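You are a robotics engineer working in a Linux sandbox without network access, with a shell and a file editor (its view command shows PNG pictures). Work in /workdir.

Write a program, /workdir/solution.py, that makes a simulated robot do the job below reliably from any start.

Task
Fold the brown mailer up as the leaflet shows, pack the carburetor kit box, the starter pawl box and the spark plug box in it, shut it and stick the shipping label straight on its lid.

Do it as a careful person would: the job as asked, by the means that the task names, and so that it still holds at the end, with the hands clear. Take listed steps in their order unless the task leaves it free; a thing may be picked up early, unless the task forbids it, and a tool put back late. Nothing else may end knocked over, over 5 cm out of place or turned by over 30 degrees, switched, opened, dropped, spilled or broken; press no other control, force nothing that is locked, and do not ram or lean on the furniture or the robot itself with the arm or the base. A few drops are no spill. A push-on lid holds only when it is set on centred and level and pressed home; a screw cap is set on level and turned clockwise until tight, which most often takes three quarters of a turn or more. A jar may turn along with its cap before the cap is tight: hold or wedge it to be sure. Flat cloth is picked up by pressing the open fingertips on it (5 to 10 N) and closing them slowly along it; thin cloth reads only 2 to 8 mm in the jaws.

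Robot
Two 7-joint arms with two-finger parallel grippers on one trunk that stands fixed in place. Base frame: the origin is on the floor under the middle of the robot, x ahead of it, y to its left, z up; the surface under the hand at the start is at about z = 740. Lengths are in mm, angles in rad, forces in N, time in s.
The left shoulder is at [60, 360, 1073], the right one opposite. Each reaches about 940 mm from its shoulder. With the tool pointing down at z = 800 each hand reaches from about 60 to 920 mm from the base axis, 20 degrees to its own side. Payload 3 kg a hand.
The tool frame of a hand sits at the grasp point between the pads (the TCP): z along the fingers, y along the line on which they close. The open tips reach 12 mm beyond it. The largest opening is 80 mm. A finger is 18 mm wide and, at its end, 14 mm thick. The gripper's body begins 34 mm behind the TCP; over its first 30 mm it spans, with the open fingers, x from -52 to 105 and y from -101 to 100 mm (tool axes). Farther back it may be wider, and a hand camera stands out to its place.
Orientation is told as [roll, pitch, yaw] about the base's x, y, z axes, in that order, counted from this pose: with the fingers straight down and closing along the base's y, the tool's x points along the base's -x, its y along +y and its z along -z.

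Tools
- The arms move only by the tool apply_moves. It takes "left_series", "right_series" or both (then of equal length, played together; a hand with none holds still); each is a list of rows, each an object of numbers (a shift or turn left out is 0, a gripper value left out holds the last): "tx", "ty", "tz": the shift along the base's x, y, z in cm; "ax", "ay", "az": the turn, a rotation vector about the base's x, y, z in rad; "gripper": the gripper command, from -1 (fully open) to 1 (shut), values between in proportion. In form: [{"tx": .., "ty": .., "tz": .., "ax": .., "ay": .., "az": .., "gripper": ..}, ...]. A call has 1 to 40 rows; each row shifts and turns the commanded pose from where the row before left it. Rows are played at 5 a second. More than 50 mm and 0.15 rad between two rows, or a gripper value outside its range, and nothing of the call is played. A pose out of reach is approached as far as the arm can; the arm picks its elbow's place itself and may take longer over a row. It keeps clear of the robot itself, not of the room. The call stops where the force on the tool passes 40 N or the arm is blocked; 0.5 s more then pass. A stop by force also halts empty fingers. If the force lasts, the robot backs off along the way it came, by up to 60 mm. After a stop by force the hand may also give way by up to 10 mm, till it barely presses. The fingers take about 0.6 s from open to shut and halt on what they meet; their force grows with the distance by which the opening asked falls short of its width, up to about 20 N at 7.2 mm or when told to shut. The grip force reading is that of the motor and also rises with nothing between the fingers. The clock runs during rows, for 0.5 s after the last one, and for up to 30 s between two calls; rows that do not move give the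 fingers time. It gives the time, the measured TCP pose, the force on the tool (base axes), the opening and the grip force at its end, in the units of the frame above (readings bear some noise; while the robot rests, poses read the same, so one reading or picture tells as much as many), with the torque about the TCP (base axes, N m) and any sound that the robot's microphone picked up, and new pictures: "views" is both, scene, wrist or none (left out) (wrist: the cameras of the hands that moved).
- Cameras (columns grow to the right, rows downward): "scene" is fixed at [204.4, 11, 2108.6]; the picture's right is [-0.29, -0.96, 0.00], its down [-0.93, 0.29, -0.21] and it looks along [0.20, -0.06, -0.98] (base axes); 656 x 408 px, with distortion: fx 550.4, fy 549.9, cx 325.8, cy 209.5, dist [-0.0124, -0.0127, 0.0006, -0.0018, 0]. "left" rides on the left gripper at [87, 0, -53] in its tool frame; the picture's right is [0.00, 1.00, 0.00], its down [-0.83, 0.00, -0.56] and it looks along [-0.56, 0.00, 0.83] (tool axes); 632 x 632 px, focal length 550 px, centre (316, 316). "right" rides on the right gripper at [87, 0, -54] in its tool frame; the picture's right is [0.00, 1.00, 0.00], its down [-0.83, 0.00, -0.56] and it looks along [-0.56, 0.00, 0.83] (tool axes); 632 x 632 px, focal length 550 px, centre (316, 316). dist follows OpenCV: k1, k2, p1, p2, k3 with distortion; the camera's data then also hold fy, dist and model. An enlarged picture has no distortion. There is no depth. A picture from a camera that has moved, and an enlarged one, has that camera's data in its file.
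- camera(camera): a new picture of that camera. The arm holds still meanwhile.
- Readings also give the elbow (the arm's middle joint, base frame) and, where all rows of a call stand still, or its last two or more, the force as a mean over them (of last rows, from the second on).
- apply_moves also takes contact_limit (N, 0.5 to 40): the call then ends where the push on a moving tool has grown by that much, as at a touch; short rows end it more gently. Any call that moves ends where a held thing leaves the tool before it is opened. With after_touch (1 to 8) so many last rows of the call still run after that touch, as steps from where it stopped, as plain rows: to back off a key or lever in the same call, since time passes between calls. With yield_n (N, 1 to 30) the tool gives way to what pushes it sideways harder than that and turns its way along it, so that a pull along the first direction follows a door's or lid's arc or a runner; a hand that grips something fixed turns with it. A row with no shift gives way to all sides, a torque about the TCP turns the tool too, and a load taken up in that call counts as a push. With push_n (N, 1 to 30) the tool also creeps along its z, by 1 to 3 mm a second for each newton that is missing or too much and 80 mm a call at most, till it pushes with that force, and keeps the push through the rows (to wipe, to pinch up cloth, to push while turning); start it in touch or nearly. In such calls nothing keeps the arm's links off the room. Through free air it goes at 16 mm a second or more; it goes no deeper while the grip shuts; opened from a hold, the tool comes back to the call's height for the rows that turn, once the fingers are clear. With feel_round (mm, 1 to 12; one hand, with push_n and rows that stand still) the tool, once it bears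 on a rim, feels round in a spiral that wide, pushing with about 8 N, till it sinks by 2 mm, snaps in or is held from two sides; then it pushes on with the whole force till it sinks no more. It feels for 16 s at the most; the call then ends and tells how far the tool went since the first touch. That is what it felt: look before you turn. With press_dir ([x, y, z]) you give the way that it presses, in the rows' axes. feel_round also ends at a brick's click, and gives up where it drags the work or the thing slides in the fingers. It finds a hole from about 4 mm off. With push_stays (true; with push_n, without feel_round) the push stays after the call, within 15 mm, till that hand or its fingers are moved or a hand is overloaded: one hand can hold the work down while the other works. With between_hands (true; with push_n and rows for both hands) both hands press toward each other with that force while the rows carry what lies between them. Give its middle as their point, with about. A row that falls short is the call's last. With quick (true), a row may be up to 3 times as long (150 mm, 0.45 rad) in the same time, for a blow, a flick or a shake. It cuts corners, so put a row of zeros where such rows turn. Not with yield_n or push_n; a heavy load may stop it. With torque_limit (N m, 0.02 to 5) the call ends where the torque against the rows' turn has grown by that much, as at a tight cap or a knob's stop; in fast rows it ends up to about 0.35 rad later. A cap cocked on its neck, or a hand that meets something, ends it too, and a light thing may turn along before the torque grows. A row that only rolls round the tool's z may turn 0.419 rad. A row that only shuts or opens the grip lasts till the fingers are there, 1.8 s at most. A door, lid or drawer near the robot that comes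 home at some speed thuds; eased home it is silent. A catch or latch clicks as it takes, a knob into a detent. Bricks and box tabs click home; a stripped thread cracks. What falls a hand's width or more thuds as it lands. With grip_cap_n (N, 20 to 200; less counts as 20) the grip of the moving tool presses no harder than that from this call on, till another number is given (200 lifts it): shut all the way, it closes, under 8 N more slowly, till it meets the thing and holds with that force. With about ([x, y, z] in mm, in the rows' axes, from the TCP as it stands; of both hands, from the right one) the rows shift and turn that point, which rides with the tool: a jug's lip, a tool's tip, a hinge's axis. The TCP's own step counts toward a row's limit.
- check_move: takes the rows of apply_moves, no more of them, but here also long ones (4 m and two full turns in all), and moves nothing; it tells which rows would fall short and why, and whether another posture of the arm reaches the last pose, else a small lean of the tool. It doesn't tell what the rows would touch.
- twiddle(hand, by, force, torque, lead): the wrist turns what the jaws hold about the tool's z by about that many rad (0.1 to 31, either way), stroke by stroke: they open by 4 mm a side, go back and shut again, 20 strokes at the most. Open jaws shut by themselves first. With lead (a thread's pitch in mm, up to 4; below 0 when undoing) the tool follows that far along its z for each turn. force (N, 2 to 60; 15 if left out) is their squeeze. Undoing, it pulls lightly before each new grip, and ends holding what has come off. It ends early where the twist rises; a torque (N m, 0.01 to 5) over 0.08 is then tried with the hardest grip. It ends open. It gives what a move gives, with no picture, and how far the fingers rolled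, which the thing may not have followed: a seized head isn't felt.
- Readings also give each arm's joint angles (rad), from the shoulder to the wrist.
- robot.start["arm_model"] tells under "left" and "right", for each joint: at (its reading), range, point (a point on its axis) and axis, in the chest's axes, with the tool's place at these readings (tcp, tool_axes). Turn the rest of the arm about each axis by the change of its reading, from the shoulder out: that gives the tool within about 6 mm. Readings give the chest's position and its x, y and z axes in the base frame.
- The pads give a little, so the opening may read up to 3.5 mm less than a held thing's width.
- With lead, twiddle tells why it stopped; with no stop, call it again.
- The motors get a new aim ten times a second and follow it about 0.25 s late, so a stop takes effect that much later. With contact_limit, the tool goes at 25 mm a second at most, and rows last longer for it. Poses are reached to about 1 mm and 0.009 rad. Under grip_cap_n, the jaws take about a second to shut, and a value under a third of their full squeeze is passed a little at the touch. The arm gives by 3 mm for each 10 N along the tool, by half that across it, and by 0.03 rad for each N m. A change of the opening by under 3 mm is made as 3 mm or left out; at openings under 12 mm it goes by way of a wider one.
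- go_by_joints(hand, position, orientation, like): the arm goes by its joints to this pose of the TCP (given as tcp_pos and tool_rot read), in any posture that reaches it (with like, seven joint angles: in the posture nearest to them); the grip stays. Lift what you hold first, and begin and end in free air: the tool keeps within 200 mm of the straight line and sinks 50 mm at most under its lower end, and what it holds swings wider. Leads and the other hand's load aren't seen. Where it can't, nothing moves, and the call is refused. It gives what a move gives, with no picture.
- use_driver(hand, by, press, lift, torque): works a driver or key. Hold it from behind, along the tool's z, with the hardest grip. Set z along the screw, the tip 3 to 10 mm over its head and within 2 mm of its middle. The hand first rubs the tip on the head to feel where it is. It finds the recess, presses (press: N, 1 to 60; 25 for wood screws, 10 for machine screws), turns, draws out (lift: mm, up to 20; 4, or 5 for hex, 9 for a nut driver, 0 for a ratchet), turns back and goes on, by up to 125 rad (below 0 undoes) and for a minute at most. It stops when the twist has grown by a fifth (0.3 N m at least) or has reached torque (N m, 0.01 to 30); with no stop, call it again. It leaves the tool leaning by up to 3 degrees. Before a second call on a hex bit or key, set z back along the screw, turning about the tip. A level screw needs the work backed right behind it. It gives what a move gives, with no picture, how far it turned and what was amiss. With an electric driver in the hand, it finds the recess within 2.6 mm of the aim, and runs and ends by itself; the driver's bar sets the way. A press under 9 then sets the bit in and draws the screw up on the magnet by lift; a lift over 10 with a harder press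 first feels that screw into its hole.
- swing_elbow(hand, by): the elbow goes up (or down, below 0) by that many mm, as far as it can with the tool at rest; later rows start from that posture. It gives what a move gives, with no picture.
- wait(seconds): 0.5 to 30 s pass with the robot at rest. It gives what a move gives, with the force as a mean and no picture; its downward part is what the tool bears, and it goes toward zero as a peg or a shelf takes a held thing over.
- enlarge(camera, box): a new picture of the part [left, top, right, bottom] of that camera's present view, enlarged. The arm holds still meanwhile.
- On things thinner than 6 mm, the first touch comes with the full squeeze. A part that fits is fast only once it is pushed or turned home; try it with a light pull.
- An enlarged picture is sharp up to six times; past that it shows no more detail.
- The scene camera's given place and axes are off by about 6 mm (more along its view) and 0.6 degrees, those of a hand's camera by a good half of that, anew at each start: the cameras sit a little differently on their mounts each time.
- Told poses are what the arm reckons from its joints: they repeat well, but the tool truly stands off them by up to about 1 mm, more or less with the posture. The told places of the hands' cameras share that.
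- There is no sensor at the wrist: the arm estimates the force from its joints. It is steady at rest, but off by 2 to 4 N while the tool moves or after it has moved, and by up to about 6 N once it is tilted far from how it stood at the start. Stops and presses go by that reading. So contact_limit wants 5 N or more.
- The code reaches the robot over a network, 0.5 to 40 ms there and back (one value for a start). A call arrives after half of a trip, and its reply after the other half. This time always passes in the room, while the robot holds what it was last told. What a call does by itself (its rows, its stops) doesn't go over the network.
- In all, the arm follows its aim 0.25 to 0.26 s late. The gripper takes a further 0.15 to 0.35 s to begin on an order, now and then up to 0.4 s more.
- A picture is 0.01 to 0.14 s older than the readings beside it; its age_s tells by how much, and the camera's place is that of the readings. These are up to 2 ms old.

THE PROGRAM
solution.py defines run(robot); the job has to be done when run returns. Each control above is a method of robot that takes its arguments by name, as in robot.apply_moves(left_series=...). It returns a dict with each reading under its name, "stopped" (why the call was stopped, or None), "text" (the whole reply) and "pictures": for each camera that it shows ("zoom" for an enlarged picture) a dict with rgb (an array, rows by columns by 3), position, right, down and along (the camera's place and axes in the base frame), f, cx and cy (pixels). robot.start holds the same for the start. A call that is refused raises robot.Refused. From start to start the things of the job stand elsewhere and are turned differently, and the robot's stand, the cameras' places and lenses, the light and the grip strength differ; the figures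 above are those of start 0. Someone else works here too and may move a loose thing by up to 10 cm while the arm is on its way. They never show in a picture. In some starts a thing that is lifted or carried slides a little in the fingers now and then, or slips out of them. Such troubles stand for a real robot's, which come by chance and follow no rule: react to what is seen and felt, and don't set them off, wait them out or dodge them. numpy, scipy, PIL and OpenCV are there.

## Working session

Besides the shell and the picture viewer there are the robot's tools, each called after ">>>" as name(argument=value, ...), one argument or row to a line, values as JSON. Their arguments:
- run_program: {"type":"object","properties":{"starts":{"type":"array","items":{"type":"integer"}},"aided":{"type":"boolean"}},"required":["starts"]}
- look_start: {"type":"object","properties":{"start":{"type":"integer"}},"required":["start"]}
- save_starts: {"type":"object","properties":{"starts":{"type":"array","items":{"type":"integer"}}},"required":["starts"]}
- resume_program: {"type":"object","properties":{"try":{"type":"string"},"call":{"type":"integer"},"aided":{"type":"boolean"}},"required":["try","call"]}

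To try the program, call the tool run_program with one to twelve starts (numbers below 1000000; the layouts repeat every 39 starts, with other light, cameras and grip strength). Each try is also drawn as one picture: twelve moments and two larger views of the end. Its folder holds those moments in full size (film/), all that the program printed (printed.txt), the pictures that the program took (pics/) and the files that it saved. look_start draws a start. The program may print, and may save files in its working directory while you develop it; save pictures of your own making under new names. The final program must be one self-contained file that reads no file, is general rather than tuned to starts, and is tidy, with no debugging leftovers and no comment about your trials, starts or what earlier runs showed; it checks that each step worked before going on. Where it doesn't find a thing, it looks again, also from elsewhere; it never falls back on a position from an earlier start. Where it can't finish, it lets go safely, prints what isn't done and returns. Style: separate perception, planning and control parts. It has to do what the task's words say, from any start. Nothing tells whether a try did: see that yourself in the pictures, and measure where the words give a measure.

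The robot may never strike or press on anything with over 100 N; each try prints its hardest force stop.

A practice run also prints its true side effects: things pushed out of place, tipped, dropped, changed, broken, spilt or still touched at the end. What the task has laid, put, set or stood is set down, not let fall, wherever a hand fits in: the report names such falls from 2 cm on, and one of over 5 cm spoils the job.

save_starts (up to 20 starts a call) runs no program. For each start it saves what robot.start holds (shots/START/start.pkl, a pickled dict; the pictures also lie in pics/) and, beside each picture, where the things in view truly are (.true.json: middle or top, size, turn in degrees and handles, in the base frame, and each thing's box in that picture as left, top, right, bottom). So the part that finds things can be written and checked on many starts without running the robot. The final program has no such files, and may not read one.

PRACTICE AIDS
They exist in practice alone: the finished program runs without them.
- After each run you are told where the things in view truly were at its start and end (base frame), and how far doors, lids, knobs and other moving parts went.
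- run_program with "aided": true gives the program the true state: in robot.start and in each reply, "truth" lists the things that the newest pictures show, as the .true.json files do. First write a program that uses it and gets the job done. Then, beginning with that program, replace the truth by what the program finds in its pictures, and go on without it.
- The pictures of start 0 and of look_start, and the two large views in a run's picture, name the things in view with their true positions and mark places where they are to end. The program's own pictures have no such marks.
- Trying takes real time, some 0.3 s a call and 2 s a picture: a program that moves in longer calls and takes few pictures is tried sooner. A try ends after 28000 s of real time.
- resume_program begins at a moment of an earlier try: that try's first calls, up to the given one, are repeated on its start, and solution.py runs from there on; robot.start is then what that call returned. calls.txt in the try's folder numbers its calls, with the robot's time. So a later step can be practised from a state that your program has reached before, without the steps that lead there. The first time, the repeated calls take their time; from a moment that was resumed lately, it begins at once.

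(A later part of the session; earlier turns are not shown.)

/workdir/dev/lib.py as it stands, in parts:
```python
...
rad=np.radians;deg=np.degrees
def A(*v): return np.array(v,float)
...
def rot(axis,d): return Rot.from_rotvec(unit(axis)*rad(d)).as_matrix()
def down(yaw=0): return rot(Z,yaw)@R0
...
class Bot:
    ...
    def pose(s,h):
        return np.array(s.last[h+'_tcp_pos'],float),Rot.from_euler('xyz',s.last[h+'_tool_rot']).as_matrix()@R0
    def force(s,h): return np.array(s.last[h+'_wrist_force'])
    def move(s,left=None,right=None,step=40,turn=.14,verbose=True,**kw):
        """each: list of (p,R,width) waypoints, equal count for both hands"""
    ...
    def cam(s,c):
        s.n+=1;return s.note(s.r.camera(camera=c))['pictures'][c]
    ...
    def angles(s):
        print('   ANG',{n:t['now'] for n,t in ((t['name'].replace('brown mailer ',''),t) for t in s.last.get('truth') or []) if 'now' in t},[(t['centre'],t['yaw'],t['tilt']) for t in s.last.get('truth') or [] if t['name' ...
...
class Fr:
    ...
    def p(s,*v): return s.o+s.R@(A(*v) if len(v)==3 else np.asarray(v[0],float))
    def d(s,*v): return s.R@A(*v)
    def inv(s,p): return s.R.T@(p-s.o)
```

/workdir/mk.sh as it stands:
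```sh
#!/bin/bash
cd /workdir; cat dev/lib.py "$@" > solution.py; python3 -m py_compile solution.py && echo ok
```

>>> run_program(
  starts=[24],
  aided=true,
)

```text
start 24: the program ran to its end; ended at 33 s after 59 calls; force stops 0; side effects: po box is still touched; po box left inner is still touched; picture: runs/010_start24/film.png
truly, at the start (base frame, mm): brown mailer middle [501.0, -9.0, 741.0], turned -89.0 degrees; carburetor kit box middle [618.0, 336.0, 748.0], turned 94.0 degrees; brown mailer inside top [505.0, -9.0, 743.0], turned -89.0 degrees; starter pawl box middle [731.0, 319.0, 748.0], turned 43.0 degrees; spark plug box middle [448.0, 355.0, 751.0], turned -173.0 degrees; shipping label middle [490.0, -388.0, 815.0], turned -67.0 degrees; brown mailer right outer wall middle [504.0, -140.0, 741.0], turned to 0.0 degrees (shut 90.0, open 0.0); brown mailer right back ear middle [596.0, -130.0, 741.0], turned to 0.0 degrees (shut 90.0, open 0.0); brown mailer right wall top middle [505.0, -176.0, 741.0], turned to 0.0 degrees (shut 90.0, open 0.0); brown mailer left inner wall middle [496.0, 193.0, 741.0], turned to 0.0 degrees (shut 90.0, open 0.0); brown mailer right inner wall middle [505.0, -211.0, 741.0], turned to 0.0 degrees (shut 90.0, open 0.0); brown mailer back wall middle [595.0, -7.0, 741.0], turned to -0.0 degrees (shut 90.0, open 0.0); brown mailer left wall top middle [497.0, 158.0, 741.0], turned to 0.0 degrees (shut 90.0, open 0.0); brown mailer right lid wing middle [691.0, -116.0, 741.0], turned to 0.0 degrees (shut 90.0, open 0.0); brown mailer front wall middle [407.0, -11.0, 741.0], turned to 0.0 degrees (shut 90.0, open 0.0); brown mailer left outer wall middle [498.0, 122.0, 741.0], turned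 to 0.0 degrees (shut 90.0, open 0.0)
truly, at the end (base frame, mm): brown mailer middle [501.0, -9.0, 741.0], turned -89.0 degrees; carburetor kit box middle [618.0, 336.0, 748.0], turned 94.0 degrees; brown mailer inside top [505.0, -9.0, 743.0], turned -89.0 degrees; starter pawl box middle [731.0, 319.0, 748.0], turned 43.0 degrees; spark plug box middle [448.0, 355.0, 751.0], turned -173.0 degrees; shipping label middle [490.0, -388.0, 815.0], turned -67.0 degrees; brown mailer left inner wall middle [497.0, 191.0, 756.0], turned to 7.5 degrees (shut 90.0, open 0.0); brown mailer left wall top middle [497.0, 157.0, 746.0], turned to 7.8 degrees (shut 90.0, open 0.0); brown mailer left outer wall middle [498.0, 121.0, 743.0], turned to 2.9 degrees (shut 90.0, open 0.0); brown mailer right outer wall middle [504.0, -140.0, 741.0], turned to 0.0 degrees (shut 90.0, open 0.0); brown mailer front wall middle [407.0, -12.0, 742.0], turned to 0.0 degrees (shut 90.0, open 0.0); brown mailer back wall middle [595.0, -7.0, 741.0], turned to 0.0 degrees (shut 90.0, open 0.0); brown mailer left back ear middle [591.0, 115.0, 742.0], turned to 0.0 degrees (shut 90.0, open 0.0); brown mailer left front ear middle [406.0, 111.0, 742.0], turned to 0.0 degrees (shut 90.0, open 0.0); brown mailer right back ear middle [597.0, -130.0, 742.0], turned to 0.0 degrees (shut 90.0, open 0.0); brown mailer right front ear middle [411.0, -134.0, 742.0], turned to 0.0 degrees (shut 90.0, open 0.0)
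truly, parts that move: brown mailer right outer wall turns from 90 (shut) to 0 (open) degrees: 0 at the start, 0 to 0 on the way, 0 at the end; brown mailer right back ear turns from 90 (shut) to 0 (open) degrees: 0 at the start, 0 to 0 on the way, 0 at the end; brown mailer right wall top turns from 90 (shut) to 0 (open) degrees: 0 at the start, 0 to 0 on the way, -0 at the end; brown mailer left inner wall turns from 90 (shut) to 0 (open) degrees: 0 at the start, 0 to 7.5 on the way, 7.5 at the end; brown mailer right inner wall turns from 90 (shut) to 0 (open) degrees: 0 at the start, 0 to 0 on the way, 0 at the end; brown mailer back wall turns from 90 (shut) to 0 (open) degrees: -0 at the start, -0 to -0 on the way, 0 at the end; brown mailer left wall top turns from 90 (shut) to 0 (open) degrees: 0 at the start, 0 to 7.8 on the way, 7.8 at the end; brown mailer right lid wing turns from 90 (shut) to 0 (open) degrees: 0 at the start, 0 to 0 on the way, 0 at the end
0 tip 0.2 u -241.8 edge 0.0 [0.0, -0.0, -0.0] [-0.1  7.5  1.1] [-4.4 -2.5 22.5]
1 tip 0.7 u -242.0 edge 0.7 [0.3, -0.0, -0.0] [0.4 7.4 0.4] [-4.3 -2.6 22.6]
2 tip 1.2 u -242.0 edge 1.2 [0.5, -0.0, -0.0] [0.4 7.2 0.4] [-4.4 -2.5 22.5]
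3 tip 2.3 u -241.9 edge 2.4 [1.0, -0.0, -0.0] [1.1 7.3 0.8] [-4.3 -2.6 22.4]
4 tip 3.4 u -242.0 edge 3.5 [1.5, 0.0, -0.0] [2.6 7.2 1.1] [-4.6 -2.8 23.1]
5 tip 3.8 u -242.0 edge 3.9 [1.6, 0.1, 0.0] [0.5 7.1 0.9] [-4.3 -2.7 22.5]
6 tip 5.5 u -241.9 edge 5.3 [2.1, 0.3, 0.0] [0.  6.6 0.4] [-4.1 -2.7 22.3]
7 tip 6.4 u -241.8 edge 6.5 [2.4, 0.5, 0.2] [2.4 6.5 0.7] [-4.2 -2.6 22.3]
8 tip 7.7 u -241.7 edge 7.9 [2.5, 1.0, 0.7] [ 2.1  7.2 -0.1] [-4.2 -2.4 22.5]
9 tip 8.7 u -241.8 edge 7.4 [2.0, 1.2, 1.1] [0.1 6.6 0.1] [-4.1 -2.7 22.3]
10 tip 10.1 u -238.3 edge 2.9 [0.1, 1.1, 1.2] [ 0.5 -0.5 -0.7] [-4.2 -2.4 22.8]
11 tip 11.6 u -238.2 edge 2.9 [0.1, 1.1, 1.2] [-0.5 -0.3 -1.1] [-3.9 -2.5 22.4]
12 tip 11.6 u -238.2 edge 2.9 [0.1, 1.1, 1.2] [-0.5 -0.3 -1.1] [-4.2 -2.6 22.6]
#34 t=22.8 L p=[497.8 191.2 757.1] e=[ 0.3 -0.7  1. ] F=[ 0.2 -0.5  0.2] w=79.9 
#35 t=24.1 L p=[497.9 184.7 756.6] e=[0.2 2.8 0.5] F=[ 2.   8.4 -0.9] w=79.9 
0 tip 4.4 u -193.6 edge 2.5 [0.2, 0.8, 0.9] [ 1.8  8.4 -0.9] [-4.  -2.8 22.5]
2 tip 6.2 u -193.7 edge 4.6 [1.1, 0.8, 0.9] [ 1.9  7.  -0.7] [-3.7 -2.6 22.2]
4 tip 8.4 u -193.5 edge 6.7 [2.0, 0.8, 0.9] [ 1.3  6.6 -0.2] [-3.6 -2.6 22.3]
6 tip 10.0 u -193.4 edge 8.4 [2.3, 1.4, 1.1] [0.4 6.6 0.3] [-4.  -2.9 22.8]
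8 tip 12.0 u -193.2 edge 10.4 [2.3, 2.2, 2.0] [1.4 6.5 0.8] [-3.7 -2.7 22.1]
10 tip 14.6 u -192.7 edge 12.8 [2.2, 3.4, 3.1] [0.9 5.8 0.7] [-3.8 -2.8 22.4]
12 tip 16.4 u -192.7 edge 14.7 [2.2, 4.2, 3.9] [1.1 6.6 1. ] [-3.6 -2.6 21.9]
14 tip 18.8 u -192.2 edge 17.2 [2.2, 5.3, 5.0] [0.7 6.2 1.7] [-3.6 -2.7 22. ]
16 tip 20.6 u -192.1 edge 19.0 [2.2, 6.1, 5.8] [0.9 6.7 2.3] [-4.1 -3.  22.8]
18 tip 22.5 u -191.6 edge 21.0 [2.4, 6.7, 6.5] [1.3 6.1 1.8] [-3.8 -2.6 22.4]
20 tip 24.7 u -190.9 edge 23.3 [2.9, 7.3, 6.9] [0.7 5.  2.1] [-3.6 -2.7 22.5]
22 tip 26.1 u -190.7 edge 24.5 [2.9, 7.8, 7.5] [0.6 4.5 1.4] [-3.4 -2.6 22.2]
```

```bash
cd /workdir; cat $(ls -d runs/* | tail -1)/printed.txt
```

```text
0 tip 0.2 u -241.8 edge 0.0 [0.0, -0.0, -0.0] [-0.1  7.5  1.1] [-4.4 -2.5 22.5]
1 tip 0.7 u -242.0 edge 0.7 [0.3, -0.0, -0.0] [0.4 7.4 0.4] [-4.3 -2.6 22.6]
2 tip 1.2 u -242.0 edge 1.2 [0.5, -0.0, -0.0] [0.4 7.2 0.4] [-4.4 -2.5 22.5]
3 tip 2.3 u -241.9 edge 2.4 [1.0, -0.0, -0.0] [1.1 7.3 0.8] [-4.3 -2.6 22.4]
4 tip 3.4 u -242.0 edge 3.5 [1.5, 0.0, -0.0] [2.6 7.2 1.1] [-4.6 -2.8 23.1]
5 tip 3.8 u -242.0 edge 3.9 [1.6, 0.1, 0.0] [0.5 7.1 0.9] [-4.3 -2.7 22.5]
6 tip 5.5 u -241.9 edge 5.3 [2.1, 0.3, 0.0] [0.  6.6 0.4] [-4.1 -2.7 22.3]
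7 tip 6.4 u -241.8 edge 6.5 [2.4, 0.5, 0.2] [2.4 6.5 0.7] [-4.2 -2.6 22.3]
8 tip 7.7 u -241.7 edge 7.9 [2.5, 1.0, 0.7] [ 2.1  7.2 -0.1] [-4.2 -2.4 22.5]
9 tip 8.7 u -241.8 edge 7.4 [2.0, 1.2, 1.1] [0.1 6.6 0.1] [-4.1 -2.7 22.3]
10 tip 10.1 u -238.3 edge 2.9 [0.1, 1.1, 1.2] [ 0.5 -0.5 -0.7] [-4.2 -2.4 22.8]
11 tip 11.6 u -238.2 edge 2.9 [0.1, 1.1, 1.2] [-0.5 -0.3 -1.1] [-3.9 -2.5 22.4]
12 tip 11.6 u -238.2 edge 2.9 [0.1, 1.1, 1.2] [-0.5 -0.3 -1.1] [-4.2 -2.6 22.6]
#34 t=22.8 L p=[497.8 191.2 757.1] e=[ 0.3 -0.7  1. ] F=[ 0.2 -0.5  0.2] w=79.9 
#35 t=24.1 L p=[497.9 184.7 756.6] e=[0.2 2.8 0.5] F=[ 2.   8.4 -0.9] w=79.9 
0 tip 4.4 u -193.6 edge 2.5 [0.2, 0.8, 0.9] [ 1.8  8.4 -0.9] [-4.  -2.8 22.5]
2 tip 6.2 u -193.7 edge 4.6 [1.1, 0.8, 0.9] [ 1.9  7.  -0.7] [-3.7 -2.6 22.2]
4 tip 8.4 u -193.5 edge 6.7 [2.0, 0.8, 0.9] [ 1.3  6.6 -0.2] [-3.6 -2.6 22.3]
6 tip 10.0 u -193.4 edge 8.4 [2.3, 1.4, 1.1] [0.4 6.6 0.3] [-4.  -2.9 22.8]
8 tip 12.0 u -193.2 edge 10.4 [2.3, 2.2, 2.0] [1.4 6.5 0.8] [-3.7 -2.7 22.1]
10 tip 14.6 u -192.7 edge 12.8 [2.2, 3.4, 3.1] [0.9 5.8 0.7] [-3.8 -2.8 22.4]
12 tip 16.4 u -192.7 edge 14.7 [2.2, 4.2, 3.9] [1.1 6.6 1. ] [-3.6 -2.6 21.9]
14 tip 18.8 u -192.2 edge 17.2 [2.2, 5.3, 5.0] [0.7 6.2 1.7] [-3.6 -2.7 22. ]
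16 tip 20.6 u -192.1 edge 19.0 [2.2, 6.1, 5.8] [0.9 6.7 2.3] [-4.1 -3.  22.8]
18 tip 22.5 u -191.6 edge 21.0 [2.4, 6.7, 6.5] [1.3 6.1 1.8] [-3.8 -2.6 22.4]
20 tip 24.7 u -190.9 edge 23.3 [2.9, 7.3, 6.9] [0.7 5.  2.1] [-3.6 -2.7 22.5]
22 tip 26.1 u -190.7 edge 24.5 [2.9, 7.8, 7.5] [0.6 4.5 1.4] [-3.4 -2.6 22.2]
```

```bash
cd /workdir; cat > dev/e2.py <<'E'
def run(robot):
    b=Bot(robot);m=b.T['brown mailer'];F=Fr(m['centre'],m['yaw'])
    Rr=rot(F.d(0,1,0),30)@down(F.yaw+180)
    Rl=rot(F.d(1,0,0),4)@rot(F.d(0,1,0),0)@down(F.yaw)
    tip=Rl@A(0,-40,12.3)
    U=-50
    def L(v,z): return (F.p(U,v,z)-tip,Rl,80)
    b.move(right=(F.p(80,0,100),Rr,0),left=L(-135,100),verbose=0)
    b.move(right=(F.p(80,0,25),Rr,0),left=L(-135,10))
    b.move(right=(F.p(80,0,9),None),left=L(-135,1),step=5)
    def rep(z):
        b.cam('right');print(z,'tip',F.inv(b.pose('left')[0]+tip),'ang',b.T['front wall']['now'],b.force('left'),b.last['left_wrist_torque'],b.force('right'),b.last['clock'])
    b.move(left=L(-122.5,1),step=3)
    def arc(a,pre,low):
        r=64.6-pre;return L(-61.7-r*np.cos(rad(a))-1.4*np.sin(rad(a)),1+r*np.sin(rad(a))-low)
    for a0,a1 in((0,6),(6,15),(15,30),(30,45),(45,60)):
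        b.move(left=[arc(a,4-a/30,0) for a in np.linspace(a0,a1,5)[1:]],verbose=0);rep(a1)
    b.move(left=L(-135,56),step=5,verbose=0);rep('free')
    b.r.wait(seconds=5);rep('free later')
    for top in (75,90,105,120,135,150):
        a0=b.T['front wall']['now']
        b.move(left=arc(a0,-6,10),verbose=0)
        def pa(a):
            if a<=90:return arc(a,0,10)
            r=54;return L(-61.7-r*np.cos(rad(a))-1.4*np.sin(rad(a)),1.4+r*np.sin(rad(a))-1.4*np.cos(rad(a)))
        As=np.arange(top,a0,-5.)[::-1]
        b.move(left=[pa(a) for a in As],verbose=0);rep(top)
        b.move(left=[pa(a) for a in As[::-1]]+[L(-135,56)],verbose=0);rep('free')
    b.r.wait(seconds=20);rep('free later')
E
./mk.sh dev/e2.py
```

```text
ok
```

>>> run_program(
  starts=[24],
  aided=true,
)

```text
start 24: the program ran to its end; ended at 108 s after 50 calls; force stops 8, the hardest at 40 N; side effects: po box is still touched; picture: runs/011_start24/film.png
truly, at the start (base frame, mm): brown mailer middle [501.0, -9.0, 741.0], turned -89.0 degrees; carburetor kit box middle [618.0, 336.0, 748.0], turned 94.0 degrees; brown mailer inside top [505.0, -9.0, 743.0], turned -89.0 degrees; starter pawl box middle [731.0, 319.0, 748.0], turned 43.0 degrees; spark plug box middle [448.0, 355.0, 751.0], turned -173.0 degrees; shipping label middle [490.0, -388.0, 815.0], turned -67.0 degrees; brown mailer right outer wall middle [504.0, -140.0, 741.0], turned to 0.0 degrees (shut 90.0, open 0.0); brown mailer right back ear middle [596.0, -130.0, 741.0], turned to 0.0 degrees (shut 90.0, open 0.0); brown mailer right wall top middle [505.0, -176.0, 741.0], turned to 0.0 degrees (shut 90.0, open 0.0); brown mailer left inner wall middle [496.0, 193.0, 741.0], turned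 to 0.0 degrees (shut 90.0, open 0.0); brown mailer right inner wall middle [505.0, -211.0, 741.0], turned to 0.0 degrees (shut 90.0, open 0.0); brown mailer back wall middle [595.0, -7.0, 741.0], turned to -0.0 degrees (shut 90.0, open 0.0); brown mailer left wall top middle [497.0, 158.0, 741.0], turned to 0.0 degrees (shut 90.0, open 0.0); brown mailer right lid wing middle [691.0, -116.0, 741.0], turned to 0.0 degrees (shut 90.0, open 0.0); brown mailer front wall middle [407.0, -11.0, 741.0], turned to 0.0 degrees (shut 90.0, open 0.0); brown mailer left outer wall middle [498.0, 122.0, 741.0], turned to 0.0 degrees (shut 90.0, open 0.0)
truly, at the end (base frame, mm): brown mailer middle [509.0, -9.0, 741.0], turned -89.0 degrees; carburetor kit box middle [618.0, 336.0, 748.0], turned 94.0 degrees; brown mailer inside top [513.0, -9.0, 743.0], turned -89.0 degrees; starter pawl box middle [731.0, 319.0, 748.0], turned 43.0 degrees; spark plug box middle [448.0, 355.0, 751.0], turned -173.0 degrees; shipping label middle [490.0, -388.0, 815.0], turned -67.0 degrees; brown mailer right outer wall middle [511.0, -140.0, 742.0], turned to 0.0 degrees (shut 90.0, open 0.0); brown mailer front wall middle [415.0, -11.0, 742.0], turned to 0.9 degrees (shut 90.0, open 0.0); brown mailer right wall top middle [512.0, -176.0, 742.0], turned to -0.0 degrees (shut 90.0, open 0.0); brown mailer right front ear middle [419.0, -133.0, 742.0], turned to -0.0 degrees (shut 90.0, open 0.0); brown mailer left front ear middle [414.0, 111.0, 742.0], turned to -0.0 degrees (shut 90.0, open 0.0); brown mailer right back ear middle [604.0, -130.0, 742.0], turned to 0.0 degrees (shut 90.0, open 0.0); brown mailer right inner wall middle [513.0, -211.0, 742.0], turned to -0.0 degrees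 (shut 90.0, open 0.0); brown mailer back wall middle [603.0, -7.0, 741.0], turned to -0.0 degrees (shut 90.0, open 0.0); brown mailer left outer wall middle [506.0, 122.0, 742.0], turned to 0.0 degrees (shut 90.0, open 0.0); brown mailer left wall top middle [506.0, 158.0, 742.0], turned to -0.0 degrees (shut 90.0, open 0.0)
truly, parts that move: brown mailer right outer wall turns from 90 (shut) to 0 (open) degrees: 0 at the start, 0 to 0 on the way, 0 at the end; brown mailer right back ear turns from 90 (shut) to 0 (open) degrees: 0 at the start, 0 to 0 on the way, 0 at the end; brown mailer right wall top turns from 90 (shut) to 0 (open) degrees: 0 at the start, 0 to 0 on the way, -0 at the end; brown mailer left inner wall turns from 90 (shut) to 0 (open) degrees: 0 at the start, 0 to 0 on the way, -0 at the end; brown mailer right inner wall turns from 90 (shut) to 0 (open) degrees: 0 at the start, 0 to 0 on the way, -0 at the end; brown mailer back wall turns from 90 (shut) to 0 (open) degrees: -0 at the start, -0 to -0 on the way, -0 at the end; brown mailer left wall top turns from 90 (shut) to 0 (open) degrees: 0 at the start, 0 to 0 on the way, -0 at the end; brown mailer right lid wing turns from 90 (shut) to 0 (open) degrees: 0 at the start, 0 to 0 on the way, 0 at the end
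#2 t=4.1 L p=[405.   38.3 765.1] e=[ 0.8 -1.   0. ] F=[ 1.1 -1.3  1.6] w=79.9 R p=[502.6 -88.8 765. ] e=[0.2 0.2 0. ] F=[-0.6 -1.3 -0.1] w=0.0 
#3 t=5.4 L p=[404.4  38.8 757.2] e=[ 0.2 -0.5  1.1] F=[ 0.3 -2.3  1.6] w=79.9 R p=[502.7 -89.  757.7] e=[ 0.3 -0.   8.7] F=[-7.2 -3.9 24. ] w=0.0 
#4 t=7.0 L p=[415.1  38.8 756.2] e=[-1.6 -0.7  0.1] F=[-5.4  0.3  0.6] w=79.9 
6 tip [ -48.8 -121.5    7.8] ang 0.9 [ 0.3 -1.7  0.6] [0.1, 0.14, -0.04] [-4.2 -3.4 22.7] 8.3
15 tip [ -49.3 -120.8   17.6] ang 0.9 [ 1.7 -0.5  1.6] [-0.05, 0.28, 0.11] [-4.3 -3.7 22.7] 9.7
30 tip [ -48.8 -115.5   32.8] ang 0.9 [1.9 0.6 1.8] [-0.16, 0.25, 0.04] [-4.2 -3.2 22.8] 11.1
45 tip [ -49.  -105.7   45.9] ang 0.9 [0.8 0.5 1.2] [-0.26, 0.08, 0.16] [-3.7 -3.1 22. ] 12.4
60 tip [-48.9 -93.8  55.6] ang 0.9 [ 1.7  1.3 -0.8] [-0.33, 0.23, 0.11] [-4.1 -3.4 22.7] 13.8
free tip [ -48.8 -134.6   57.3] ang 0.9 [-0.3  0.   0.3] [-0.14, 0.03, 0.09] [-3.6 -2.6 22. ] 16.2
free later tip [ -48.8 -134.6   57.3] ang 0.9 [-0.3  0.   0.3] [-0.14, 0.03, 0.09] [-3.6 -2.6 22. ] 16.2
75 tip [-50.1 -79.8  53.9] ang 0.9 [ 0.3 -0.7  1.5] [0.07, 0.07, 0.07] [-0.3 -1.1  1.2] 26.5
free tip [ -49.3 -133.7   56.6] ang 0.9 [ 2.2 -1.1  1.5] [0.04, 0.22, 0.14] [-0.3 -0.9  0.9] 31.2
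90 tip [-49.7 -63.3  55.4] ang 0.9 [ 1.   0.2 -0.9] [-0.1, 0.11, 0.09] [ 0.  -1.3  1.4] 36.6
free tip [ -50.3 -135.2   55.2] ang 0.9 [1.6 0.4 0.9] [-0.16, 0.09, -0.08] [ 0.3 -1.1  0.9] 41.2
105 tip [ -48.6 -129.6    0.2] ang 0.9 [ 0.2 -0.4  0.6] [-0.06, 0.09, 0.0] [ 0.1 -1.5  0.1] 43.3
free tip [ -50.6 -136.    55.3] ang 0.9 [0.  0.2 1. ] [-0.1, 0.06, 0.04] [ 0.  -0.9 -0.1] 48.9
120 tip [ -49.8 -129.2    0.1] ang 0.9 [-0.1  0.   0.7] [-0.16, 0.04, 0.23] [ 0.3 -0.5  0.2] 51.1
free tip [ -49.4 -136.4   55.2] ang 0.9 [1.  0.2 0.2] [-0.08, 0.22, 0.09] [-0.3 -1.1 -0.2] 57.3
135 tip [-51.3 -25.7  40. ] ang 0.9 [ 1.4 -1.2  0.6] [0.0, 0.11, 0.09] [-0.8 -1.4 -0.4] 65.1
free tip [ -50.2 -135.    55. ] ang 0.9 [ 1.2  0.6 -0.2] [-0.2, 0.09, 0.1] [-1.  -1.5 -0.7] 72.3
150 tip [-50.2 -15.   29.1] ang 0.9 [-0.8 -1.5  0.6] [0.05, -0.02, 0.15] [-0.6 -0.9  0.1] 80.0
free tip [ -50.8 -135.1   55.7] ang 0.9 [-0.7 -1.3  2.2] [0.0, 0.07, 0.08] [-0.5 -1.   0.1] 87.0
free later tip [ -50.8 -135.1   55.7] ang 0.9 [-0.7 -1.3  2.2] [0.0, 0.07, 0.08] [-0.5 -1.   0.1] 87.0
```

```bash
cd /workdir; cat > dev/e2.py <<'E'
def run(robot):
    b=Bot(robot);m=b.T['brown mailer'];F=Fr(m['centre'],m['yaw'])
    Rr=rot(F.d(0,1,0),30)@down(F.yaw+180)
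    U=-50
    b.move(right=(F.p(80,0,100),Rr,0),left=(F.p(U,-140,100),down(F.yaw),0),verbose=0)
    b.move(right=(F.p(80,0,25),Rr,0),verbose=0)
    b.move(right=(F.p(80,0,9),None),step=5,verbose=0)
    def ang(): b.cam('scene');b.T.pop('front wall',0);b.cam('right');return b.T.get('front wall',{}).get('now')
    def ang(): b.T.pop('front wall',0);b.cam('right');return b.T.get('front wall',{}).get('now')
    for face,tilt,pre in [('x',0,1.5),('x',0,2.5),('x',0,4),('x',-8,1.5),('x',-8,2.5),('x',-8,4),('x',-8,6),('y',0,1.5),('y',0,2.5),('y',0,4),('y',-8,2.5),('y',-8,4),('p',2.5,1),('p',2.5,2),('p',2.5,3)]:
        Rl=rot(F.d(1,0,0),tilt)@down(F.yaw+(90 if face=='x' else 0))
        loc={'x':A(-8.8,0,12.3),'y':A(0,14.7,12.3),'p':A(0,-40,12.3)}[face];w=80 if face=='p' else 0
        tip=Rl@loc;z0=0.65 if face=='p' else 0
        def L(v,z): return (F.p(U,v,z)-tip,Rl,w)
        b.move(left=[L(-90,25),L(-110,25),L(-110,25),L(-110,25)],verbose=0)
        b.move(left=L(-110,2.5),step=8,verbose=0)
        b.move(left=[L(-110,15),L(-132,15),L(-132,5),L(-132,z0),L(-129,z0)],verbose=0)
        f0=b.force('left')
        b.move(left=L(-126.3+pre,z0),step=2,verbose=0)
        s=f"{face} {tilt} {pre} tip {F.inv(b.pose('left')[0]+tip)} F {b.force('left')} f0 {f0}"
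        def arc(a):
            r=64.6-pre;return L(-61.7-r*np.cos(rad(a)),z0+r*np.sin(rad(a)))
        b.move(left=[arc(a) for a in (1.5,3,4.5,6)],verbose=0);a1=ang()
        b.move(left=[arc(a) for a in (7.5,9,10.5,12)],verbose=0);a2=ang();f=b.force('left')
        b.move(left=[L(-135,13),L(-135,25)],verbose=0)
        print(s,'ang',a1,a2,f,'rest',ang(),b.T['brown mailer']['centre'])
E
./mk.sh dev/e2.py
```

```text
ok
```

>>> run_program(
  starts=[24],
  aided=true,
)

```text
start 24: the program ran to its end; ended at 147 s after 153 calls; force stops 0; side effects: po box is still touched; picture: runs/012_start24/film.png
truly, at the start (base frame, mm): brown mailer middle [501.0, -9.0, 741.0], turned -89.0 degrees; carburetor kit box middle [618.0, 336.0, 748.0], turned 94.0 degrees; brown mailer inside top [505.0, -9.0, 743.0], turned -89.0 degrees; starter pawl box middle [731.0, 319.0, 748.0], turned 43.0 degrees; spark plug box middle [448.0, 355.0, 751.0], turned -173.0 degrees; shipping label middle [490.0, -388.0, 815.0], turned -67.0 degrees; brown mailer right outer wall middle [504.0, -140.0, 741.0], turned to 0.0 degrees (shut 90.0, open 0.0); brown mailer right back ear middle [596.0, -130.0, 741.0], turned to 0.0 degrees (shut 90.0, open 0.0); brown mailer right wall top middle [505.0, -176.0, 741.0], turned to 0.0 degrees (shut 90.0, open 0.0); brown mailer left inner wall middle [496.0, 193.0, 741.0], turned to 0.0 degrees (shut 90.0, open 0.0); brown mailer right inner wall middle [505.0, -211.0, 741.0], turned to 0.0 degrees (shut 90.0, open 0.0); brown mailer back wall middle [595.0, -7.0, 741.0], turned to -0.0 degrees (shut 90.0, open 0.0); brown mailer left wall top middle [497.0, 158.0, 741.0], turned to 0.0 degrees (shut 90.0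, open 0.0); brown mailer right lid wing middle [691.0, -116.0, 741.0], turned to 0.0 degrees (shut 90.0, open 0.0); brown mailer front wall middle [407.0, -11.0, 741.0], turned to 0.0 degrees (shut 90.0, open 0.0); brown mailer left outer wall middle [498.0, 122.0, 741.0], turned to 0.0 degrees (shut 90.0, open 0.0)
truly, at the end (base frame, mm): brown mailer middle [505.0, -9.0, 741.0], turned -90.0 degrees; carburetor kit box middle [618.0, 336.0, 748.0], turned 94.0 degrees; brown mailer inside top [509.0, -9.0, 743.0], turned -90.0 degrees; starter pawl box middle [731.0, 319.0, 748.0], turned 43.0 degrees; spark plug box middle [448.0, 355.0, 751.0], turned -173.0 degrees; shipping label middle [490.0, -388.0, 815.0], turned -67.0 degrees; brown mailer right outer wall middle [505.0, -140.0, 741.0], turned to 0.0 degrees (shut 90.0, open 0.0); brown mailer front wall middle [411.0, -9.0, 741.0], turned to 0.0 degrees (shut 90.0, open 0.0); brown mailer left front ear middle [412.0, 113.0, 742.0], turned to 0.0 degrees (shut 90.0, open 0.0); brown mailer right wall top middle [505.0, -176.0, 742.0], turned to -0.0 degrees (shut 90.0, open 0.0); brown mailer right front ear middle [413.0, -132.0, 742.0], turned to 0.0 degrees (shut 90.0, open 0.0); brown mailer right back ear middle [598.0, -131.0, 742.0], turned to 0.0 degrees (shut 90.0, open 0.0); brown mailer right inner wall middle [505.0, -211.0, 741.0], turned to 0.0 degrees (shut 90.0, open 0.0); brown mailer back wall middle [599.0, -9.0, 741.0], turned to 0.0 degrees (shut 90.0, open 0.0); brown mailer left outer wall middle [505.0, 122.0, 741.0], turned to -0.0 degrees (shut 90.0, open 0.0); brown mailer left wall top middle [504.0, 158.0, 741.0], turned to 0.0 degrees (shut 90.0, open 0.0)
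truly, parts that move: brown mailer right outer wall turns from 90 (shut) to 0 (open) degrees: 0 at the start, 0 to 0 on the way, 0 at the end; brown mailer right back ear turns from 90 (shut) to 0 (open) degrees: 0 at the start, 0 to 0 on the way, 0 at the end; brown mailer right wall top turns from 90 (shut) to 0 (open) degrees: 0 at the start, 0 to 0 on the way, -0 at the end; brown mailer left inner wall turns from 90 (shut) to 0 (open) degrees: 0 at the start, 0 to 0 on the way, -0 at the end; brown mailer right inner wall turns from 90 (shut) to 0 (open) degrees: 0 at the start, 0 to 0 on the way, 0 at the end; brown mailer back wall turns from 90 (shut) to 0 (open) degrees: -0 at the start, -0 to -0 on the way, 0 at the end; brown mailer left wall top turns from 90 (shut) to 0 (open) degrees: 0 at the start, 0 to 0 on the way, 0 at the end; brown mailer right lid wing turns from 90 (shut) to 0 (open) degrees: 0 at the start, 0 to 0 on the way, 0 at the end
x 0 1.5 tip [ -50.8 -126.2    0.2] F [-2.   0.   2.4] f0 [1.  1.2 1.1] ang 1.1 1.1 [0.3 1.4 0.2] rest 1.1 [502.0, -9.0, 741.0]
x 0 2.5 tip [ -51.1 -125.3    0.5] F [-3.4 -0.8  1.1] f0 [ 0.8 -0.2  1.5] ang 1.3 1.3 [-0.3  1.  -0.4] rest 1.3 [502.0, -9.0, 741.0]
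x 0 4 tip [ -50.6 -124.1    0.3] F [-4.   0.6  1.7] f0 [-0.1  0.7  0.3] ang 1.1 1.1 [ 0.8 -0.3  0.7] rest 1.1 [503.0, -9.0, 741.0]
x -8 1.5 tip [ -50.4 -125.3    0.4] F [-1.  -0.3  0.6] f0 [-0.3 -0.6 -0.1] ang 0.0 0.0 [0.8 0.8 0.2] rest 0.0 [503.0, -9.0, 741.0]
x -8 2.5 tip [ -50.8 -123.9    0.1] F [ 0.8  0.6 -0.1] f0 [-0.7 -1.2  1.6] ang 0.0 0.0 [ 1.4 -1.6  0.6] rest 0.0 [503.0, -9.0, 741.0]
x -8 4 tip [ -50.3 -123.8   -0. ] F [-2.  -0.4  1. ] f0 [ 1.2  0.6 -0.2] ang 0.7 0.7 [ 0.5 -1.2 -0.5] rest 0.7 [503.0, -9.0, 741.0]
x -8 6 tip [ -51.  -123.     0.5] F [-3.6  0.4  2. ] f0 [ 0.2 -0.6  0.3] ang 4.6 0.2 [-0.1  0.6  1.9] rest 0.2 [505.0, -9.0, 741.0]
y 0 1.5 tip [ -50.9 -126.    -0.1] F [ 1.6 -0.2  1.7] f0 [ 0.8 -0.8  1.6] ang 0.0 0.0 [ 0.3 -0.3  1.2] rest 0.0 [505.0, -9.0, 741.0]
y 0 2.5 tip [ -50.9 -124.9    0. ] F [-0.7 -2.4  2.9] f0 [-1.9 -2.   2.6] ang 0.0 0.0 [ 0.8 -0.1  0.1] rest 0.0 [505.0, -9.0, 741.0]
y 0 4 tip [ -50.4 -123.8   -0.1] F [ 1.2 -0.9  3.1] f0 [0.9 0.2 2.8] ang 0.0 0.0 [ 1.2  0.3 -0.1] rest 0.0 [505.0, -9.0, 741.0]
y -8 2.5 tip [ -51.2 -124.9    0.1] F [-0.8 -0.5  0.3] f0 [0.9 0.7 0.2] ang 0.0 0.0 [ 0.3 -1.7 -1.8] rest 0.0 [505.0, -9.0, 741.0]
y -8 4 tip [ -51.2 -123.5    0.2] F [ 0.5  0.2 -0.7] f0 [ 0.1 -0.1 -1.1] ang 0.0 0.0 [ 0.3 -1.1 -0.6] rest 0.0 [505.0, -9.0, 741.0]
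p 2.5 1 tip [ -51.4 -126.8    0.8] F [ 1.1  0.  -0.6] f0 [ 1.6  0.4 -0.8] ang 0.0 0.0 [ 1.1 -0.9 -0.2] rest 0.0 [505.0, -9.0, 741.0]
p 2.5 2 tip [ -51.3 -126.1    1.1] F [1.9 0.1 0.6] f0 [ 1.3 -1.6  1.1] ang 0.0 0.0 [ 2.1  0.6 -0.4] rest 0.0 [505.0, -9.0, 741.0]
p 2.5 3 tip [ -51.3 -124.4    0.8] F [0.1 0.5 1. ] f0 [0.2 1.1 4.6] ang 0.0 0.0 [ 0.4 -0.8  0.2] rest 0.0 [505.0, -9.0, 741.0]
```

```bash
cd /workdir; cat > dev/e2.py <<'E'
def run(robot):
    b=Bot(robot);m=b.T['brown mailer'];F=Fr(m['centre'],m['yaw'])
    Rr=rot(F.d(0,1,0),30)@down(F.yaw+180)
    U=-40
    b.move(right=(F.p(50,0,100),Rr,80),left=(F.p(U-60,-140,150),down(F.yaw),80),verbose=0)
    b.move(right=(F.p(50,0,25),Rr),verbose=0)
    b.move(right=(F.p(50,0,15),None),step=5)
    b.move(right=(F.p(50,-50,15),None),step=10,views='both');b.angles()
    m=b.T['brown mailer'];F=Fr(m['centre'],m['yaw'])
    b.move(right=(b.cmd['right'][0]-6*Z,None),step=5)
    Rl=rot(F.d(1,0,0),15)@down(F.yaw)
    tip=Rl@A(0,-40,11.4)
    def L(v,z): return (F.p(U,v,z)-tip,Rl,80)
    def rep(z):
        b.cam('right');print(z,'tip',F.inv(b.pose('left')[0]+tip),'ang',b.T['front wall']['now'],b.force('left'),b.force('right'),b.last['clock'],b.T['brown mailer']['centre'])
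    b.move(left=[L(-135,100),L(-135,10)]);r=b.move(left=L(-135,-7),step=5,contact_limit=6)
    if r['stopped']:return
    b.move(left=L(-121,-7),step=3)
    def arc(a,pre,low):
        r=64.6-pre;return L(-61.7-r*np.cos(rad(a))-1.4*np.sin(rad(a))+low*.27,1+r*np.sin(rad(a))-low)
    for a0,a1 in((0,6),(6,15),(15,30),(30,45),(45,60)):
        b.move(left=[arc(a,3-a/30,8) for a in np.linspace(a0,a1,5)[1:]],verbose=0);rep(a1)
    b.move(left=L(-135,45),step=5,verbose=0);rep('free')
    b.r.wait(seconds=5);rep('free later')
    for top in (75,90,105,120,135,150):
        a0=b.T['front wall']['now']
        if a0<10:return
        def pa(a):
            if a<=75:return arc(a,0,10)
            r=54;return L(-61.7-r*np.cos(rad(a))-1.4*np.sin(rad(a)),1.4+r*np.sin(rad(a))-1.4*np.cos(rad(a)))
        b.move(left=arc(a0,-6,10),verbose=0)
        As=np.arange(top,a0,-5.)[::-1]
        b.move(left=[pa(a) for a in As],verbose=0);rep(top)
        b.move(left=[pa(a) for a in As[::-1]]+[L(-135,56)],verbose=0);rep('free')
    b.r.wait(seconds=20);rep('free later')
E
./mk.sh dev/e2.py
```

```text
ok
```

>>> run_program(
  starts=[24],
  aided=true,
)

```text
start 24: the program ran to its end; ended at 27 s after 22 calls; force stops 1, the hardest at 40 N; side effects: po box is still touched; po box front is still touched; picture: runs/013_start24/film.png
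truly, at the start (base frame, mm): brown mailer middle [501.0, -9.0, 741.0], turned -89.0 degrees; carburetor kit box middle [618.0, 336.0, 748.0], turned 94.0 degrees; brown mailer inside top [505.0, -9.0, 743.0], turned -89.0 degrees; starter pawl box middle [731.0, 319.0, 748.0], turned 43.0 degrees; spark plug box middle [448.0, 355.0, 751.0], turned -173.0 degrees; shipping label middle [490.0, -388.0, 815.0], turned -67.0 degrees; brown mailer right outer wall middle [504.0, -140.0, 741.0], turned to 0.0 degrees (shut 90.0, open 0.0); brown mailer right back ear middle [596.0, -130.0, 741.0], turned to 0.0 degrees (shut 90.0, open 0.0); brown mailer right wall top middle [505.0, -176.0, 741.0], turned to 0.0 degrees (shut 90.0, open 0.0); brown mailer left inner wall middle [496.0, 193.0, 741.0], turned to 0.0 degrees (shut 90.0, open 0.0); brown mailer right inner wall middle [505.0, -211.0, 741.0], turned to 0.0 degrees (shut 90.0, open 0.0); brown mailer back wall middle [595.0, -7.0, 741.0], turned to -0.0 degrees (shut 90.0, open 0.0); brown mailer left wall top middle [497.0, 158.0, 741.0], turned to 0.0 degrees (shut 90.0, open 0.0); brown mailer right lid wing middle [691.0, -116.0, 741.0], turned to 0.0 degrees (shut 90.0, open 0.0); brown mailer front wall middle [407.0, -11.0, 741.0], turned to 0.0 degrees (shut 90.0, open 0.0); brown mailer left outer wall middle [498.0, 122.0, 741.0], turned to 0.0 degrees (shut 90.0, open 0.0)
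truly, at the end (base frame, mm): brown mailer middle [480.0, -13.0, 741.0], turned -92.0 degrees; carburetor kit box middle [618.0, 336.0, 748.0], turned 94.0 degrees; brown mailer inside top [484.0, -13.0, 743.0], turned -92.0 degrees; starter pawl box middle [731.0, 319.0, 748.0], turned 43.0 degrees; spark plug box middle [448.0, 355.0, 751.0], turned -173.0 degrees; shipping label middle [490.0, -388.0, 815.0], turned -67.0 degrees; brown mailer front wall middle [387.0, -9.0, 741.0], turned to 0.0 degrees (shut 90.0, open 0.0); brown mailer right outer wall middle [475.0, -144.0, 742.0], turned to 0.0 degrees (shut 90.0, open 0.0); brown mailer left front ear middle [393.0, 113.0, 742.0], turned to 0.0 degrees (shut 90.0, open 0.0); brown mailer back wall middle [574.0, -17.0, 741.0], turned to -0.0 degrees (shut 90.0, open 0.0); brown mailer right back ear middle [568.0, -139.0, 742.0], turned to 0.0 degrees (shut 90.0, open 0.0); brown mailer left outer wall middle [485.0, 118.0, 741.0], turned to -0.0 degrees (shut 90.0, open 0.0); brown mailer left wall top middle [487.0, 154.0, 741.0], turned to 0.0 degrees (shut 90.0, open 0.0); brown mailer left inner wall middle [488.0, 189.0, 741.0], turned to -0.0 degrees (shut 90.0, open 0.0); brown mailer left back ear middle [578.0, 106.0, 742.0], turned to 0.0 degrees (shut 90.0, open 0.0); brown mailer lid middle [667.0, -20.0, 741.0], turned to 0.0 degrees (shut 90.0, open 0.0)
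truly, parts that move: brown mailer right outer wall turns from 90 (shut) to 0 (open) degrees: 0 at the start, 0 to 0 on the way, 0 at the end; brown mailer right back ear turns from 90 (shut) to 0 (open) degrees: 0 at the start, 0 to 0 on the way, 0 at the end; brown mailer right wall top turns from 90 (shut) to 0 (open) degrees: 0 at the start, 0 to 0 on the way, -0 at the end; brown mailer left inner wall turns from 90 (shut) to 0 (open) degrees: 0 at the start, 0 to 0 on the way, -0 at the end; brown mailer right inner wall turns from 90 (shut) to 0 (open) degrees: 0 at the start, 0 to 0 on the way, -0 at the end; brown mailer back wall turns from 90 (shut) to 0 (open) degrees: -0 at the start, -0 to -0 on the way, -0 at the end; brown mailer left wall top turns from 90 (shut) to 0 (open) degrees: 0 at the start, 0 to 0 on the way, 0 at the end; brown mailer right lid wing turns from 90 (shut) to 0 (open) degrees: 0 at the start, 0 to 0 on the way, 0 at the end
#3 t=4.9 R p=[502.2 -58.8 757.8] e=[0.3 0.2 2.8] F=[-3.2 -1.4  7.5] w=79.9 
#4 t=6.5 R p=[453.4 -60.8 757.9] e=[ 1.5 -0.9  2.9] F=[ 2.  -3.7 15.1] w=79.7 
   ANG {'right outer wall': 0.0, 'front wall': 0.0, 'back wall': 0.0, 'right back ear': 0.0, 'left front ear': 0.0, 'left outer wall': 0.0, 'left wall top': 0.0, 'left back ear': 0.0, 'lid': -0.0, 'left inner wall': -0.0} [([478.0, -11.0, 741.0], -91.0, 0)]
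#5 t=7.4 R p=[453.1 -60.8 757.6] e=[ 1.2 -0.9  8.6] F=[ 0.3 -3.2 26.5] w=79.7 
#6 t=9.0 L p=[379.3  30.4 772.3] e=[-0.1 -0.3  0.9] F=[ 1.5 -0.8  1. ] w=79.9 
#7 t=10.3 L p=[378.9  29.9 754.8] e=[-0.5 -0.8  0.4] F=[1.2 0.1 1.1] w=79.9 
#8 t=11.9 L p=[385.8  29.9 754.4] e=[-7.6 -0.6  0. ] F=[-15.8   0.5   4.7] w=80.2 
6 tip [ -39.3 -128.7   -6.6] ang 0.0 [-17.2   0.3 -11.6] [ 1.1 -2.7 25.4] 13.2 [478.0, -11.0, 741.0]
15 tip [ -39.9 -125.2    2.6] ang -0.0 [2.4 0.3 2. ] [ 0.4 -0.6  0.3] 15.0 [480.0, -13.0, 742.0]
30 tip [ -39.5 -114.5   23.6] ang 0.0 [-0.7  0.2 -0.2] [-0.6 -1.4  2.8] 16.3 [480.0, -13.0, 741.0]
45 tip [ -39.4 -105.5   37.1] ang 0.0 [-0.3 -0.3  1.1] [-0.4 -1.6  2.5] 17.7 [480.0, -13.0, 741.0]
60 tip [-39.6 -93.6  47.4] ang 0.0 [0.7 0.1 1.7] [-0.3 -1.5  2.6] 19.1 [480.0, -13.0, 741.0]
free tip [ -39.8 -135.5   45.5] ang 0.0 [-0.1  0.8  1.7] [-0.2 -1.3  2.1] 21.4 [480.0, -13.0, 741.0]
free later tip [ -39.8 -135.5   45.5] ang 0.0 [-0.1  0.8  1.7] [-0.2 -1.3  2.1] 21.4 [480.0, -13.0, 741.0]
```

```bash
cd /workdir; cat > dev/e2.py <<'E'
def run(robot):
    b=Bot(robot);m=b.T['brown mailer'];F=Fr(m['centre'],m['yaw'])
    # tip shape: lowest point for several tilts, on the bare table
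    P=A(480,270,740)
    b.move(left=(P+A(0,0,100),down(0),0),verbose=0)
    for ax,t in [(X,0),(Y,5),(Y,10),(Y,20),(Y,-20),(X,5),(X,10),(X,20)]:
        R=rot(ax,t)@down(0)
        h=12.3*np.cos(rad(t))+(8.8 if ax is Y else 14.7)*abs(np.sin(rad(t)))
        b.move(left=[(P+A(0,0,30),R),(P+A(0,0,h+2),R)],verbose=0)
        b.move(left=(P+A(0,0,h-3),R),step=2,verbose=0)
        p,Rm=b.pose('left');z=Rm.T@Z
        hm=12.3*-z[2]+8.8*abs(z[0])+14.7*abs(z[1])
        print(ax,t,'height',round(p[2]-740,2),'model',round(hm,2),b.force('left'))
    # friction on table
    R=down(0)
    b.move(left=[(P+A(0,0,30),R),(P+A(0,0,15),R)],verbose=0);b.move(left=(P+A(0,0,7),R),step=2)
    for k in range(1,5): b.move(left=(P+A(5*k,0,7),R),step=2)
    b.move(left=(P+A(0,0,100),R),verbose=0)
    # drag blank
    for R,w,dz in((down(0),0,3),(down(0),80,3),(down(0),80,7),(rot(Y,15)@down(0),80,3)):
        b.move(right=[(F.p(0,40,60),R,w),(F.p(0,40,20),R,w),(F.p(0,40,20),R,w)],verbose=0)
        h=2.8-12.3*R[2,2]+8.8*abs(R[2,0])
        b.move(right=(F.p(0,40,h-dz),R,w),step=2)
        b.move(right=(F.p(0,60,h-dz),R,w),step=4,views='wrist');print(b.T['brown mailer']['centre'])
        b.move(right=(F.p(0,40,h-dz),R,w),step=4,views='wrist');print(b.T['brown mailer']['centre'])
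E
./mk.sh dev/e2.py
```

```text
ok
```

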